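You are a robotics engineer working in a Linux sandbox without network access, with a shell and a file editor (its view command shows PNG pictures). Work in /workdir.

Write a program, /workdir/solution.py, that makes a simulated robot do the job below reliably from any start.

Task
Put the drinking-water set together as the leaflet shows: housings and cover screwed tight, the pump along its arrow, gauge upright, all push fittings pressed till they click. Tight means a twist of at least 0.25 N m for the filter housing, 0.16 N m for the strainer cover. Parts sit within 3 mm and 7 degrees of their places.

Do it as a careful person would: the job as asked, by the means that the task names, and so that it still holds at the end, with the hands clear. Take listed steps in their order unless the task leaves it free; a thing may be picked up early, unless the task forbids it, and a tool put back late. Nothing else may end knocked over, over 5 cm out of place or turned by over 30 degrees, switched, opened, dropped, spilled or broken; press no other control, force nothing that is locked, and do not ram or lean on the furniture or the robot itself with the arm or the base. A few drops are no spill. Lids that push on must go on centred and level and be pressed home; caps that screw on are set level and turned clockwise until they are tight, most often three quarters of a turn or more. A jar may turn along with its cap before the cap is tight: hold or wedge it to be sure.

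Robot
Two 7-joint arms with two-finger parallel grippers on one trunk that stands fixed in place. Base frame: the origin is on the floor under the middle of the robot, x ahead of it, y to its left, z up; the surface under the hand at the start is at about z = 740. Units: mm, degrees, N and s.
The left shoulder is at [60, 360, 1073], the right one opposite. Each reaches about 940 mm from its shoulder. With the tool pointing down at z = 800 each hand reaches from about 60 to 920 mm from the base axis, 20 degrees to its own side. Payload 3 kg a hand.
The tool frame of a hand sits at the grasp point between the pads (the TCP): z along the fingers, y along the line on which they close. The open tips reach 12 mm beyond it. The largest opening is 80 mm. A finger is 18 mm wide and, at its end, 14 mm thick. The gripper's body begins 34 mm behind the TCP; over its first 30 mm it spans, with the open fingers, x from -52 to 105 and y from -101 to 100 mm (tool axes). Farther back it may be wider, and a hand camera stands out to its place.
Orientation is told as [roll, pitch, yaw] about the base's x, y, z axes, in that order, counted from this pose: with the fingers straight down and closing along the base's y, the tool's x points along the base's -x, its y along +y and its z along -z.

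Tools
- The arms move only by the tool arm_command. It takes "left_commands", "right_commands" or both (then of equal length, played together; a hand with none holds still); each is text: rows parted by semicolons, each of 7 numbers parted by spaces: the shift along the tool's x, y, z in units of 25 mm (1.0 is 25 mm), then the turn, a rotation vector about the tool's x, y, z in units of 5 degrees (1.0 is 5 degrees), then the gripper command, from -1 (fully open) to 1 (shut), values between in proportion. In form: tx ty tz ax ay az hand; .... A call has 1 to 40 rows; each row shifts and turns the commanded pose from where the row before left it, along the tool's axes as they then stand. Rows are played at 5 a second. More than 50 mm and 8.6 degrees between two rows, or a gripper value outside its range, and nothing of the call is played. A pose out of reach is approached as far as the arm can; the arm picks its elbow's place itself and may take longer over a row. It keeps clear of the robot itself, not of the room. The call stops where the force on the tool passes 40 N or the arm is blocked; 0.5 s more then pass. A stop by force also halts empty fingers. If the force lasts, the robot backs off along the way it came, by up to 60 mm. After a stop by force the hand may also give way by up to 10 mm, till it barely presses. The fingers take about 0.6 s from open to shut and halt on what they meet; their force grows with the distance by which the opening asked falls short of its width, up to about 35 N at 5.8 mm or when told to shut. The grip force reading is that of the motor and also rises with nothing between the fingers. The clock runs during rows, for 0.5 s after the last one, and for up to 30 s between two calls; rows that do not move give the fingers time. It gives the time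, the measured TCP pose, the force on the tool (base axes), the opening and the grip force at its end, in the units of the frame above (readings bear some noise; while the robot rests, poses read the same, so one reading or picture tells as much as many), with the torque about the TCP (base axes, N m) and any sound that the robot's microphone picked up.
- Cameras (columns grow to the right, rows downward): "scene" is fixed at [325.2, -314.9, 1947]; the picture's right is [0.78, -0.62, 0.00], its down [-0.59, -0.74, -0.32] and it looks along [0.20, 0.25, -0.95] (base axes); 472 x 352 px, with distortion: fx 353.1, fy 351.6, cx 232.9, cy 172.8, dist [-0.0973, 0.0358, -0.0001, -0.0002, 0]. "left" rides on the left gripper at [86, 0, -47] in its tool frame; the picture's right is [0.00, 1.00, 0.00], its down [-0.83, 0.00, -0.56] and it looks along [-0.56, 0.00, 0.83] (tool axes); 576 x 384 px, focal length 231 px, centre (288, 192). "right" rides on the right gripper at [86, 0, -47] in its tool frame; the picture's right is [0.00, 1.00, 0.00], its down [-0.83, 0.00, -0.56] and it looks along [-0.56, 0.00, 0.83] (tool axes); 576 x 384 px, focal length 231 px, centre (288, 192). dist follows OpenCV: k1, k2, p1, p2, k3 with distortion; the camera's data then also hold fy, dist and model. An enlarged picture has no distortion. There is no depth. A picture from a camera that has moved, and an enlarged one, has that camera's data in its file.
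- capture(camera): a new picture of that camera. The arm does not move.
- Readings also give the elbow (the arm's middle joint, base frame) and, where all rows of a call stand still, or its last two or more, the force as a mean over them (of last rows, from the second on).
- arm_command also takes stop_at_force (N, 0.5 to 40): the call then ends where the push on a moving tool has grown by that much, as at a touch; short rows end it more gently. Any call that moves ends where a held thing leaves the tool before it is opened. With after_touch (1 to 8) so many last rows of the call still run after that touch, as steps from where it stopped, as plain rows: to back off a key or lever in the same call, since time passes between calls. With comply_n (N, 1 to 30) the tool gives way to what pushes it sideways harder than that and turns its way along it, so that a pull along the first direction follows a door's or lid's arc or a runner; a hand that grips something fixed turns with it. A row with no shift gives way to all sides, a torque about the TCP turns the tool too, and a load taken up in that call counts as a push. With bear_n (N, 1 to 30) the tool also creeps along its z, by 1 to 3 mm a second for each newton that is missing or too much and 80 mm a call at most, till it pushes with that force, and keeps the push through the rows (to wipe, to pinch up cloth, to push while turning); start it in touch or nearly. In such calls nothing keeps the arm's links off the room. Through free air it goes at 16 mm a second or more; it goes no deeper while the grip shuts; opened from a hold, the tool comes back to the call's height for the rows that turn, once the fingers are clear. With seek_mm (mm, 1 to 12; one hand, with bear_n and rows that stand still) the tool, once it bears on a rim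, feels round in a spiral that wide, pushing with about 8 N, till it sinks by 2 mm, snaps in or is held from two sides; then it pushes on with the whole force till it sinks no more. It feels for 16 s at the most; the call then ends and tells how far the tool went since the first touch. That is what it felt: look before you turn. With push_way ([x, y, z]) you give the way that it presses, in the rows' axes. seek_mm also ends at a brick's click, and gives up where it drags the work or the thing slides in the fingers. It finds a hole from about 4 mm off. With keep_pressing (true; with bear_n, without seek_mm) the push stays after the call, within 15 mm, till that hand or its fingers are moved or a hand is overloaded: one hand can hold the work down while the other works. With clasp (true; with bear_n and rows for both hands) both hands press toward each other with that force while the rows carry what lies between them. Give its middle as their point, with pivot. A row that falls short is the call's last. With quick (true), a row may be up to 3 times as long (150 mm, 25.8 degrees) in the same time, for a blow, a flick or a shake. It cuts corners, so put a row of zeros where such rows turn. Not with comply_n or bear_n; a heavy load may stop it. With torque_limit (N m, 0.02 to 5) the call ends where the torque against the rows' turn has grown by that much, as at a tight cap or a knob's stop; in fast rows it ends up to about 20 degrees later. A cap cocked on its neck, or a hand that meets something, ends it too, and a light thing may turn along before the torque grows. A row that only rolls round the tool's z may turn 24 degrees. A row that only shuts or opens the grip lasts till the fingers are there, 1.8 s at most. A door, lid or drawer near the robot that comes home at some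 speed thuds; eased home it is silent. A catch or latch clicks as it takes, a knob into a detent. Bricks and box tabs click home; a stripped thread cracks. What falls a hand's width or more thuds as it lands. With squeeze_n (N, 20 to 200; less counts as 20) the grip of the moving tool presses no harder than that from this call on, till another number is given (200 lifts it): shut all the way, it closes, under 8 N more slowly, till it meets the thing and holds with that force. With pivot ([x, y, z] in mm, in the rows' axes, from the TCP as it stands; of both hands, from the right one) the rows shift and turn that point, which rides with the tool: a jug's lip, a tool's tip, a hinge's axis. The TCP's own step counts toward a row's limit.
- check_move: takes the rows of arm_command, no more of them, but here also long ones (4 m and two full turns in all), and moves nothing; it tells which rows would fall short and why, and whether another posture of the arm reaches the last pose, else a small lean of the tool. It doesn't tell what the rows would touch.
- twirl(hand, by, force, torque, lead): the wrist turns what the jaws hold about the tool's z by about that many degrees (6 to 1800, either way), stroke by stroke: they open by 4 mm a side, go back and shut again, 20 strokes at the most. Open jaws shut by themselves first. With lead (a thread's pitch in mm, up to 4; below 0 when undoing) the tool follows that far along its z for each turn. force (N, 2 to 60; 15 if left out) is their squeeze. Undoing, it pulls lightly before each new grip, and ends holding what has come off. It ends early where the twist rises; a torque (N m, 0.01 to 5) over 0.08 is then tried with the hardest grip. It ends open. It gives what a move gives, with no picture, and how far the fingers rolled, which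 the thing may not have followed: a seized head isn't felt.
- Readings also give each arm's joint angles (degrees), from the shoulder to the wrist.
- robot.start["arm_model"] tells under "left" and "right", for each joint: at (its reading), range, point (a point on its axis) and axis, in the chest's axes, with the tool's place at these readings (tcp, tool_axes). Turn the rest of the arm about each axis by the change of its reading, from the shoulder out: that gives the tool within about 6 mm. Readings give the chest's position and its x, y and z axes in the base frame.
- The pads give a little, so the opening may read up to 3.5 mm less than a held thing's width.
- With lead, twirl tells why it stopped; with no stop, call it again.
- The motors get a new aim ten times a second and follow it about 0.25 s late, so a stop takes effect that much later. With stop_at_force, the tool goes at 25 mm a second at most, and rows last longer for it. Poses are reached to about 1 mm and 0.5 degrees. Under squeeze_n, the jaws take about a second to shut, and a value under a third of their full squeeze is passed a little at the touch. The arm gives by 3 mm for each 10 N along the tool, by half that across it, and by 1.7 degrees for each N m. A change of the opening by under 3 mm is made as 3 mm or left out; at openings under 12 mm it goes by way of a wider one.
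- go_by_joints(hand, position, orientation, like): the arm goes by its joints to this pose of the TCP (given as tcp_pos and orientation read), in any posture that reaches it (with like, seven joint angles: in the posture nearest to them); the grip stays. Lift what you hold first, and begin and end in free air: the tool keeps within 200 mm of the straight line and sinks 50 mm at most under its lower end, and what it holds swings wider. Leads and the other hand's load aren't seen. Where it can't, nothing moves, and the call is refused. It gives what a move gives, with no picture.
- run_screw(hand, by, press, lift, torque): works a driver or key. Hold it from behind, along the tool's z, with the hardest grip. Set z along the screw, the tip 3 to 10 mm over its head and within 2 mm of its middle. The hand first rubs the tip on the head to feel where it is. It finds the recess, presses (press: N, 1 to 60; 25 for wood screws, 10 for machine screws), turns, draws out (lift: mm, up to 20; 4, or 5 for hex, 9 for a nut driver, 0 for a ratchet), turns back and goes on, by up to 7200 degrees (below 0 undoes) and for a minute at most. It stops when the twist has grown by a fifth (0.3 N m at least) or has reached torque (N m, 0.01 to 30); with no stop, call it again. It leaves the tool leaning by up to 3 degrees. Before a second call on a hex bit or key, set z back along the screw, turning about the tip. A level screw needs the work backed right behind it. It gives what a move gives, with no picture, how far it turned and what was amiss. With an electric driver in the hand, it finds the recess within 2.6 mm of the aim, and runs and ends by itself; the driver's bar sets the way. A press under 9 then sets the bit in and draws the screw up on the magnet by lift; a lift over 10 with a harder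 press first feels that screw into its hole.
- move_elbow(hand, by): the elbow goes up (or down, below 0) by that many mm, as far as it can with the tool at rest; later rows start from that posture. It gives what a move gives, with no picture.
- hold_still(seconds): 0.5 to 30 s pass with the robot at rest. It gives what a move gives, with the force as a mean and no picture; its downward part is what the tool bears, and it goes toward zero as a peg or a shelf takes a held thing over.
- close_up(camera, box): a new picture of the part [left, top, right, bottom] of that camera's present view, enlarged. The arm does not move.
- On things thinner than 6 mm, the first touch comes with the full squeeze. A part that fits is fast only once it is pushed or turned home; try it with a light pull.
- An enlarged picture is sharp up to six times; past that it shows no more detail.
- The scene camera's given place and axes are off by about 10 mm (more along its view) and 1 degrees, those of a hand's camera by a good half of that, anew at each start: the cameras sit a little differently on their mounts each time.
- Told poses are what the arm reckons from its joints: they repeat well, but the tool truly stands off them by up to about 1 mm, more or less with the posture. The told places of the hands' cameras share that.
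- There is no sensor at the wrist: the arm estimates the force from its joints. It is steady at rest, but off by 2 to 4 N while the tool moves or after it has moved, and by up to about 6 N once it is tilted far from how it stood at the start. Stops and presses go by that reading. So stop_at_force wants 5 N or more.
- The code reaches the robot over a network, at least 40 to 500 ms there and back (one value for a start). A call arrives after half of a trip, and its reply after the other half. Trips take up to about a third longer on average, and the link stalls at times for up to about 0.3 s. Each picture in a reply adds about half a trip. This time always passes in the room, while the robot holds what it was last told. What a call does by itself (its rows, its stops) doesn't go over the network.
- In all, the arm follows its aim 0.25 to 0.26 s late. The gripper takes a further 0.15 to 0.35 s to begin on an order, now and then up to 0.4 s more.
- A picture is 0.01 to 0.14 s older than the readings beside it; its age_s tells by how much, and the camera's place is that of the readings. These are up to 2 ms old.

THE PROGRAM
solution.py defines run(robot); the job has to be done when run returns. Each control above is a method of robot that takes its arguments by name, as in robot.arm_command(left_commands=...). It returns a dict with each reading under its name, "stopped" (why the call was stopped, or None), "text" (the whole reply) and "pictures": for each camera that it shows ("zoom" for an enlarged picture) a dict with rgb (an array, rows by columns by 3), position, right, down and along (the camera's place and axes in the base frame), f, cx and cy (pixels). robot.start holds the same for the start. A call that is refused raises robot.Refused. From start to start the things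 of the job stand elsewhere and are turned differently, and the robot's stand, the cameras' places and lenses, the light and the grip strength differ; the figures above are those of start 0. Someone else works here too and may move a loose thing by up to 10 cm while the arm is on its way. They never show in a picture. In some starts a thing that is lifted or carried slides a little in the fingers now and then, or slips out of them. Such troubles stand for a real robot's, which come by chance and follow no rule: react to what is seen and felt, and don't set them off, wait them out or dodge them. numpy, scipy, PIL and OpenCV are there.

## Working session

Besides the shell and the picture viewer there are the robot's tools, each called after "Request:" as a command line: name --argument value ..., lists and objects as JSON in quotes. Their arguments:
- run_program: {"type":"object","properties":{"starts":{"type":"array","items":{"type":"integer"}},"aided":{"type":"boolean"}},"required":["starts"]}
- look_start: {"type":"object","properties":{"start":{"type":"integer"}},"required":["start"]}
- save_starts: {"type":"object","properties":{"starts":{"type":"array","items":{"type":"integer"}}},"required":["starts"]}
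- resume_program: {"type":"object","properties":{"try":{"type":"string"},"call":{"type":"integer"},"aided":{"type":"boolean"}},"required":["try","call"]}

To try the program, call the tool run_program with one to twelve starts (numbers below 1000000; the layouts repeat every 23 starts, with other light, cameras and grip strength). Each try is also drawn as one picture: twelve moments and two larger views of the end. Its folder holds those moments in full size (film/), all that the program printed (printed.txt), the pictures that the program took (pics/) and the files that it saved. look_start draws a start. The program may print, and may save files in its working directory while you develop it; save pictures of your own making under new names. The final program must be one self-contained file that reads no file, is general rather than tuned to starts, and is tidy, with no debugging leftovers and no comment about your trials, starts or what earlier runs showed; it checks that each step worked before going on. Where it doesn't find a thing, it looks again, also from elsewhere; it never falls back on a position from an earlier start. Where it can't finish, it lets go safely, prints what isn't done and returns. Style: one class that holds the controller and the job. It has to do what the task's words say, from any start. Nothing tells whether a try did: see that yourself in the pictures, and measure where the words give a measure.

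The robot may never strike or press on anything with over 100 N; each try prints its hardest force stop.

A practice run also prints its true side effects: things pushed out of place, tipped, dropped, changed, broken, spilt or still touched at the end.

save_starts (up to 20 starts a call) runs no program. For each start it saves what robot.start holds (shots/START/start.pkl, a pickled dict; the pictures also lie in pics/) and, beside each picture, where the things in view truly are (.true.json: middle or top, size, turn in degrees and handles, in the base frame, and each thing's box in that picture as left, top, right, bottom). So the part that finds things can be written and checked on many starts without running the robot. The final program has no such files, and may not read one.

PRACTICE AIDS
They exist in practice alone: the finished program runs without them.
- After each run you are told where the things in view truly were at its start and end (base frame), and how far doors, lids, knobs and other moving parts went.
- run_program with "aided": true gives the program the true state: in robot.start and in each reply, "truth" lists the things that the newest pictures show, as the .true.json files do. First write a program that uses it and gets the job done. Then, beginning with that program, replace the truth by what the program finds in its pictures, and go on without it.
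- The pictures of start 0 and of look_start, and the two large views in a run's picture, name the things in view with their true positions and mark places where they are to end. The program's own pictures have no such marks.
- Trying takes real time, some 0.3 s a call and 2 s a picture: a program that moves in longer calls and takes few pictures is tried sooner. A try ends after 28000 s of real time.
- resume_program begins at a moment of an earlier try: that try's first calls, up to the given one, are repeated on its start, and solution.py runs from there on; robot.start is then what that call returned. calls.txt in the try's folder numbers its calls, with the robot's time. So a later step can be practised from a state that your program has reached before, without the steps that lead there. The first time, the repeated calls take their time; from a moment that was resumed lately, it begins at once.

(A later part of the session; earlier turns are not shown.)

```bash
cd /workdir && ls -la . src dev runs && wc -l src/*.py
```

```text
.:
total 92
drwxr-xr-x  9 agent agent  4096 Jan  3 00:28 .
drwxr-xr-x 22 root  root   4096 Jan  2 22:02 ..
drwxr-xr-x  2 agent agent  4096 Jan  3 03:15 __pycache__
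drwxr-xr-x  2 agent agent  4096 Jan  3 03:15 dev
drwxr-xr-x  2 agent agent  4096 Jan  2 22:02 pics
drwxr-xr-x 36 agent agent  4096 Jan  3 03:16 runs
drwxr-xr-x 25 agent agent  4096 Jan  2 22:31 shots
-rw-r--r--  1 agent agent 47288 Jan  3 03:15 solution.py
drwxr-xr-x  2 agent agent  4096 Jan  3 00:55 src
drwxr-xr-x  3 agent agent  4096 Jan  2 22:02 start0

dev:
total 88
drwxr-xr-x 2 agent agent  4096 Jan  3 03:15 .
drwxr-xr-x 9 agent agent  4096 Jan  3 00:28 ..
-rw-r--r-- 1 agent agent  2460 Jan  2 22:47 ba.py
-rw-r--r-- 1 agent agent  2679 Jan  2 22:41 base.py
-rw-r--r-- 1 agent agent  7635 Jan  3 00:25 cal.pkl
-rw-r--r-- 1 agent agent  1120 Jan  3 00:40 e1.py
-rw-r--r-- 1 agent agent  2051 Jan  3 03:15 e2.py
-rw-r--r-- 1 agent agent  6392 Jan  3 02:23 exp_base.py
-rw-r--r-- 1 agent agent 35844 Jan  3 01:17 gt.pkl
-rw-r--r-- 1 agent agent  4092 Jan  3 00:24 lib.py
-rwxr-xr-x 1 agent agent   111 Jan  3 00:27 mk.sh
-rw-r--r-- 1 agent agent   523 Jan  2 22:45 mont.py

runs:
total 144
drwxr-xr-x 36 agent agent 4096 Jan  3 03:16 .
drwxr-xr-x  9 agent agent 4096 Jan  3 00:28 ..
drwxr-xr-x  3 agent agent 4096 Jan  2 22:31 003_start1
drwxr-xr-x  4 agent agent 4096 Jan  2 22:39 004_start0
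drwxr-xr-x  4 agent agent 4096 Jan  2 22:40 005_start0
drwxr-xr-x  4 agent agent 4096 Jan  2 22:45 006_start0
drwxr-xr-x  4 agent agent 4096 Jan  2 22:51 007_start0
drwxr-xr-x  4 agent agent 4096 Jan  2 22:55 008_start0
drwxr-xr-x  4 agent agent 4096 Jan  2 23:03 009_start1
drwxr-xr-x  4 agent agent 4096 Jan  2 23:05 010_start12
drwxr-xr-x  4 agent agent 4096 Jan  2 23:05 010_start13
drwxr-xr-x  4 agent agent 4096 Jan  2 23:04 010_start18
drwxr-xr-x  4 agent agent 4096 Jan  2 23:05 010_start2
drwxr-xr-x  4 agent agent 4096 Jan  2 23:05 010_start20
drwxr-xr-x  4 agent agent 4096 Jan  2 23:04 010_start22
drwxr-xr-x  4 agent agent 4096 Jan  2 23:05 010_start3
drwxr-xr-x  4 agent agent 4096 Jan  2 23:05 010_start5
drwxr-xr-x  4 agent agent 4096 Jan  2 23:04 010_start6
drwxr-xr-x  4 agent agent 4096 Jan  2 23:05 010_start7
drwxr-xr-x  4 agent agent 4096 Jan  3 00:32 011_start0
drwxr-xr-x  4 agent agent 4096 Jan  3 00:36 012_start0
drwxr-xr-x  4 agent agent 4096 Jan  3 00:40 013_start0
drwxr-xr-x  4 agent agent 4096 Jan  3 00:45 014_start0
drwxr-xr-x  4 agent agent 4096 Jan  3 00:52 015_start0
drwxr-xr-x  4 agent agent 4096 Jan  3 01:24 016_start0
drwxr-xr-x  4 agent agent 4096 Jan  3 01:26 017_start0
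drwxr-xr-x  4 agent agent 4096 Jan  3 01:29 018_start0
drwxr-xr-x  4 agent agent 4096 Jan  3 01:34 019_start0
drwxr-xr-x  4 agent agent 4096 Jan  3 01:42 020_start0
drwxr-xr-x  4 agent agent 4096 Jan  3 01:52 021_start0
drwxr-xr-x  4 agent agent 4096 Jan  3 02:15 022_start0
drwxr-xr-x  4 agent agent 4096 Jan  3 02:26 023_start0
drwxr-xr-x  4 agent agent 4096 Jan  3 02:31 024_start0
drwxr-xr-x  4 agent agent 4096 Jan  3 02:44 025_start0
drwxr-xr-x  4 agent agent 4096 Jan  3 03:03 026_start0
drwxr-xr-x  4 agent agent 4096 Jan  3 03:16 027_start0

src:
total 60
drwxr-xr-x 2 agent agent  4096 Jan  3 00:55 .
drwxr-xr-x 9 agent agent  4096 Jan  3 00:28 ..
-rw-r--r-- 1 agent agent   495 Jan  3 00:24 00_head.py
-rw-r--r-- 1 agent agent  7601 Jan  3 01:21 10_geom.py
-rw-r--r-- 1 agent agent  6112 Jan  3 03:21 20_models.py
-rw-r--r-- 1 agent agent  7382 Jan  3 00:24 30_fit.py
-rw-r--r-- 1 agent agent 12504 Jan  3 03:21 40_find.py
-rw-r--r-- 1 agent agent  4802 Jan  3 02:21 50_arm.py
   13 src/00_head.py
  185 src/10_geom.py
  112 src/20_models.py
  138 src/30_fit.py
  229 src/40_find.py
   89 src/50_arm.py
  766 total
```

```bash
cd /workdir && cat src/00_head.py src/10_geom.py src/20_models.py
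```

```text
"""Puts the drinking-water set together as its leaflet shows.

Parts are found and measured by fitting their shapes to the hand cameras' pictures. A small planner
picks grasps, and regrasps on the table, that the arms reach without touching anything else.
Units are mm, degrees and N; poses are 4 x 4 matrices in the base frame.
"""
from types import SimpleNamespace as Record

import cv2
import numpy as np
from scipy.optimize import least_squares
from scipy.spatial.transform import Rotation

# ---------------------------------------------------------------- poses

X, Y, Z = np.eye(3)
DOWN = np.diag([-1.0, 1.0, -1.0])


def turn(vector):
    """Rotation matrix (or matrices) of a rotation vector in degrees."""
    return Rotation.from_rotvec(np.radians(vector)).as_matrix()


def turn_of(matrix):
    return np.degrees(Rotation.from_matrix(matrix).as_rotvec())


def pose(place=(0, 0, 0), axes=np.eye(3)):
    place, axes = np.asarray(place, float), np.asarray(axes, float)
    result = np.zeros(np.broadcast_shapes(place.shape[:-1], axes.shape[:-2]) + (4, 4))
    result[..., :3, :3], result[..., :3, 3], result[..., 3, 3] = axes, place, 1
    return result


def inverse(frame):
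    axes = np.swapaxes(frame[..., :3, :3], -1, -2)
    return pose(-(axes @ frame[..., :3, 3:])[..., 0], axes)


def carry(frame, points):
    """Points of a frame (or of each of many frames) in the frame's parent."""
    points = np.asarray(points, float)
    place = frame[..., :3, 3] if points.ndim == 1 else frame[..., None, :3, 3]
    return points @ np.swapaxes(frame[..., :3, :3], -1, -2) + place


def shifted(frame, by):
    return pose(frame[..., :3, 3] + by, frame[..., :3, :3])


def nudge(step):
    """The small motion [shift, turn]."""
    return pose(step[:3], turn(step[3:6]))


def norm(vectors):
    return np.linalg.norm(vectors, axis=-1)


def unit(vectors):
    return vectors / np.maximum(norm(vectors), 1e-9)[..., None]


def angle_between(a, b):
    return np.degrees(np.arccos(np.clip(np.sum(unit(a) * unit(b), -1), -1, 1)))


def heading(vector):
    return np.degrees(np.arctan2(vector[..., 1], vector[..., 0]))


def wrap(angle):
    return (angle + 180) % 360 - 180


# ---------------------------------------------------------------- shapes

def rod(colour, radius, start, end, at=(0, 0), axis=2, taper=None, rims=(0, 1)):
    """A cylinder along a main axis; with taper, the radius at its end, a cone."""
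    radii = radius, radius if taper is None else taper
    centre = np.insert(np.array(at, float), axis, (start + end) / 2)
    half = np.insert(np.full(2, float(max(radii))), axis, (end - start) / 2)
    ends = [circle(radii[i], np.insert(np.array(at, float), axis, (start, end)[i]), axis) for i in (0, 1)]
    return Record(colour=colour, centre=centre, half=half, axis=axis, radii=radii,
                  rims=[ends[i] for i in rims], corners=np.vstack(ends))


def block(colour, xs, ys, zs):
    low, high = np.array([xs, ys, zs], float).T
    corners = np.where(np.indices((2, 2, 2)).reshape(3, -1).T, high, low)
    return Record(colour=colour, centre=(low + high) / 2, half=(high - low) / 2, axis=None, corners=corners)


def circle(radius, centre, axis=2, count=24):
    angles = np.linspace(0, 2 * np.pi, count, endpoint=False)
    return np.insert(radius * np.c_[np.cos(angles), np.sin(angles)], axis, 0, axis=1) + centre


def spot(colour, radius, centre, facing=1):
    """A round mark or hole on a level face."""
    return Record(colour=colour, corners=circle(radius, centre), facing=facing, round=True)


def patch(colour, corners, height):
    """A flat mark on an upper face."""
    corners = np.array([(x, y, height) for x, y in corners], float)
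    return Record(colour=colour, corners=corners, facing=1, round=False)


def along_line(a, b, spacing):
    count = max(2, int(round(norm(b - a) / spacing)))
    return a + (np.arange(count)[:, None] + 0.5) / count * (b - a), np.tile(unit(b - a), (count, 1))


def along_circle(corners, spacing):
    centre = corners.mean(0)
    u, v = corners[0] - centre, corners[len(corners) // 4] - centre
    angles = np.linspace(0, 2 * np.pi, max(10, int(round(2 * np.pi * norm(u) / spacing))), endpoint=False)[:, None]
    return centre + np.cos(angles) * u + np.sin(angles) * v, unit(np.cos(angles) * v - np.sin(angles) * u)


def shape(solids, marks=(), spacing=2.0, clear=False):
    """A rigid thing of solids and flat marks, with points and tangents along its fixed edges."""
    edges = []
    for solid in solids:
        if solid.axis is None:
            edges += [along_line(solid.corners[i], solid.corners[i | bit], spacing)
                      for i in range(8) for bit in (1, 2, 4) if not i & bit]
        else:
            edges += [along_circle(rim, spacing) for rim in solid.rims]
    for mark in marks:
        mark.bearer = np.argmin([distance_to([solid], mark.corners).max() for solid in solids])
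        if mark.round:
            edges.append(along_circle(mark.corners, spacing))
        else:
            edges += [along_line(a, b, spacing) for a, b in zip(mark.corners, np.roll(mark.corners, 1, 0))]
    hull = np.vstack([solid.corners for solid in solids])
    low, high = hull.min(0), hull.max(0)
    return Record(solids=solids, marks=marks, spacing=spacing, clear=clear, hull=hull,
                  middle=(low + high) / 2, reach=norm(hull - (low + high) / 2).max(),
                  points=np.vstack([e[0] for e in edges]), tangents=np.vstack([e[1] for e in edges]))


def hidden(solids, points, eye, shrink=0.3):
    """Which points have one of the solids between themselves and the eye."""
    result = np.zeros(len(points), bool)
    ray = eye - points + 1e-7
    for solid in solids:
        start, half = points - solid.centre, np.maximum(solid.half - shrink, 0.05)
        a, b = (-half - start) / ray, (half - start) / ray
        enter, leave = np.minimum(a, b).max(1), np.maximum(a, b).min(1)
        if solid.axis is not None:
            across = [i for i in range(3) if i != solid.axis]
            s, d = start[:, across], ray[:, across]
            square = (d * d).sum(1)
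            nearest = -(s * d).sum(1) / square
            room = (min(solid.radii) - shrink) ** 2 - ((s + nearest[:, None] * d) ** 2).sum(1)
            span = np.sign(room) * np.sqrt(np.abs(room) / square)
            enter, leave = np.maximum(enter, nearest - span), np.minimum(leave, nearest + span)
        result |= np.maximum(enter, 0) < np.minimum(leave, 1)
    return result


def outline(model, eye):
    """Points and tangents of a shape's edges and of its round solids' flanks as seen from the eye."""
    points, tangents = [model.points], [model.tangents]
    for solid in model.solids:
        if solid.axis is None or solid.half[solid.axis] < 0.9:
            continue
        axis = np.eye(3)[solid.axis]
        toward = (eye - solid.centre) * (1 - axis)
        cosine = np.mean(solid.radii) / max(norm(toward), 1e-6)
        if cosine < 0.9:
            for side in (-1, 1):
                out = cosine * unit(toward) + side * np.sqrt(1 - cosine ** 2) * np.cross(axis, unit(toward))
                line = along_line(solid.centre - axis * solid.half + solid.radii[0] * out,
                                  solid.centre + axis * solid.half + solid.radii[1] * out, model.spacing)
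                points.append(line[0])
                tangents.append(line[1])
    return np.vstack(points), np.vstack(tangents)


def distance_to(solids, points):
    """Signed distance of points from the nearest of the solids."""
    result = np.full(points.shape[:-1], np.inf)
    for solid in solids:
        offset = np.abs(points - solid.centre)
        if solid.axis is None:
            excess = offset - solid.half
        else:
            u, v = (i for i in range(3) if i != solid.axis)
            excess = np.stack([np.hypot(offset[..., u], offset[..., v]) - max(solid.radii),
                               offset[..., solid.axis] - solid.half[solid.axis]], -1)
        result = np.minimum(result, norm(np.maximum(excess, 0)) + np.minimum(excess.max(-1), 0))
    return result


# ---------------------------------------------------------------- the set

TABLE = 740.0
PLATE_TOP = TABLE + 23
BACK, FRONT = 42.0, -45.0
HEADS = [(BACK, 88.0), (BACK, 0.0), (BACK, -88.0)]
STRAINER, GAUGE_SOCKET, INLET, OUTLET = (FRONT, 137.0), (FRONT, -140.0), (BACK, 152.0), (BACK, -152.0)
RISERS = [(FRONT, 83.0), (FRONT, -83.0)]


def arrow(x, half, neck, barb, shaft, height):
    """A red arrow that points along -y."""
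    side = [(x + barb, -neck), (x + shaft, -neck), (x + shaft, half)]
    return patch("red", [(x, -half)] + side + [(2 * x - u, v) for u, v in side[::-1]], height)


def plate_shape():
    """The base plate: origin in the middle of its top, x away from the robot."""
    solids = [block("white", (-84.5, 84.5), (-179.3, 179.3), (-23, 0))]
    marks = []
    for at in HEADS:
        solids += [rod("white", 21, 0, 21, at), rod("white", 5, 21, 36, at, rims=()),
                   rod("white", 5, 36, 39, at, taper=3, rims=(1,))]
    solids += [rod("white", 13.9, 0, 12.6, STRAINER), rod("white", 8, 12.6, 24, STRAINER, rims=()),
               rod("white", 8, 24, 27, STRAINER, taper=6.2, rims=(1,))]
    for at, height in ((INLET, 20), (OUTLET, 20), (GAUGE_SOCKET, 20), (RISERS[0], 50), (RISERS[1], 50)):
        solids.append(rod("grey", 8.8, 0, height, at))
        marks.append(spot("black", 4.8, (*at, height)))
    for side in (-1, 1):
        solids += [block("grey", sorted((FRONT + side * 23, FRONT + side * 26)), (-47, 47), (0, 8)),
                   block("grey", (FRONT - 23, FRONT + 23), sorted((side * 44, side * 47)), (0, 8))]
    return shape(solids, marks, 3.0)


def tube_shape(colour, radius, bore, height, side=None, hole="black"):
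    solids = [rod(side or colour, radius, 0, height)]
    marks = [spot(colour, radius, (0, 0, height)), spot(colour, radius, (0, 0, 0), -1)] if side else []
    return shape(solids, marks + [spot(hole, bore, (0, 0, height)), spot(hole, bore, (0, 0, 0), -1)])


def cup_shape(radius, bore, height):
    return shape([rod("clear", radius, 0, height - 2.3), rod("clear", radius, height - 2.3, height, taper=radius - 3.6, rims=(1,)),
                  rod("clear", bore, 0, height - 4.9)], clear=True)


def stem(at=(0, 0)):
    return [rod("white", 3.3, 0, 2.2, at, taper=4.6), rod("white", 4.6, 2.2, 14, at, rims=(1,))]


def pump_shape():
    solids = [block("black", (-22, 22), (-43, 43), (0, 4)), block("black", (-17.5, 17.5), (10, 42), (4, 30)),
              rod("grey", 13, -40, 10, (0, 19.5), axis=1), block("black", (-11, 11), (-40, 40), (29, 36))]
    solids += [rod("grey", 9, 36, 50, (0, y)) for y in (-28, 28)]
    marks = [spot("black", 4.9, (0, y, 50)) for y in (-28, 28)]
    marks += [patch("white", [(-9.3, -17.3), (9.3, -17.3), (9.3, 17.3), (-9.3, 17.3)], 36), arrow(0, 15.4, 1.8, 8.1, 2.5, 36)]
    return shape(solids, marks)


def link_shape():
    solids = [rod("blue", 5, -13.4, 13.4, (0, 30), axis=1, rims=())]
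    for side in (-1, 1):
        at = (0, side * 27.5)
        solids += stem(at) + [rod("white", 8, 14, 36.7, at), rod("white", 8, 36.7, 39, at, taper=5.5, rims=(1,)),
                              rod("white", 7.5, *sorted((side * 13.4, side * 27.5)), (0, 30), axis=1, rims=(int(side < 0),))]
    return shape(solids, spacing=1.5)


def tail_shape(colour):
    barbs = [rod(colour, 5.5, z, z + 5, taper=4.4) for z in (32, 37, 42)]
    return shape(stem() + [rod(colour, 9, 14, 28), rod(colour, 4.4, 28, 32, rims=(0,))] + barbs, spacing=1.0)


def gauge_shape():
    solids = stem() + [rod("grey", 7, 14, 22.5), rod("black", 19, 22.5, 37.5), rod("black", 19, 37.5, 39, taper=17.1, rims=())]
    label = patch("blue", [(-15.2, -4.8), (-10.2, -4.8), (-10.2, 4.8), (-15.2, 4.8)], 39)
    needle = patch("black", [(0.4, 0.4), (-0.4, -0.4), (-11.2, 10.6), (-10.6, 11.2)], 39)
    return shape(solids, [spot("white", 17.1, (0, 0, 39)), spot("black", 2, (0, 0, 39)), label, needle], 1.2)


PLATE = plate_shape()
UPRIGHT, LYING, OVERTURNED = np.eye(3), turn(90 * Y), turn(180 * Y)


def kind(name, model, rests, spins=1, level=TABLE, solids=None):
    """A sort of thing. rests: the ways it can lie, the usual ones first; spins: how often it repeats about z."""
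    return Record(name=name, shape=model, rests=rests, spins=spins, level=level, solids=solids or model.solids)


ROUND = 24
LEAFLET = kind("leaflet", shape([block("paper", (0, 1), (-211, 211), (0, 302))], spacing=6), [turn(30 * Y)],
               solids=[block("paper", (0, 6 + z / 8), (-211, 211), (z, z + 21.6)) for z in np.arange(14) * 21.6])
BOARD = kind("board", shape([block("wood", (-48.5, 48.5), (-101.5, 101.5), (0, 17))], spacing=4), [UPRIGHT], 2)
RACK = kind("rack", shape([block("wood", (-123, 123), ys, (0, 8)) for ys in ((-15, -9), (9, 15))], spacing=4), [UPRIGHT], 2)
RING = kind("seal ring", tube_shape("red", 29, 22.8, 5, hole="grey"), [UPRIGHT], ROUND, TABLE + 8)
CARTRIDGES = [kind(colour + " cartridge", tube_shape(colour, 17, 5.56, 70, side), [UPRIGHT, LYING], ROUND)
              for colour, side in (("white", "grey"), ("black", None), ("orange", None))]
HOUSING = kind("filter housing", cup_shape(27.5, 23, 105), [LYING, UPRIGHT, OVERTURNED], ROUND)
MESH = kind("strainer mesh", tube_shape("black", 11.4, 8.8, 34), [UPRIGHT, LYING], ROUND)
COVER = kind("strainer cover", cup_shape(20, 15, 56), [LYING, UPRIGHT, OVERTURNED], ROUND)
PUMP = kind("pump", pump_shape(), [UPRIGHT, turn(99 * Y), turn(-99 * Y)])
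LINK = kind("link pipe", link_shape(), [LYING, UPRIGHT, OVERTURNED], 2)
TAILS = [kind(colour + " hose tail", tail_shape(colour), [LYING, UPRIGHT, OVERTURNED], ROUND) for colour in ("blue", "green")]
GAUGE = kind("gauge", gauge_shape(), [UPRIGHT, OVERTURNED, LYING, turn(55 * Y)])


def finger_solids(opening, margin=0.0):
    """The two fingers in the tool's frame."""
    return [block("hand", (-width - margin, width + margin), sorted((side * (opening / 2 + inner - margin), side * (opening / 2 + outer + margin))),
                  (back - margin, front + margin))
            for side in (-1, 1) for width, inner, outer, back, front in ((9, 0, 14, -8, 12), (10, 2, 21, -22, -8), (11, 7, 27, -36, -22))]
```

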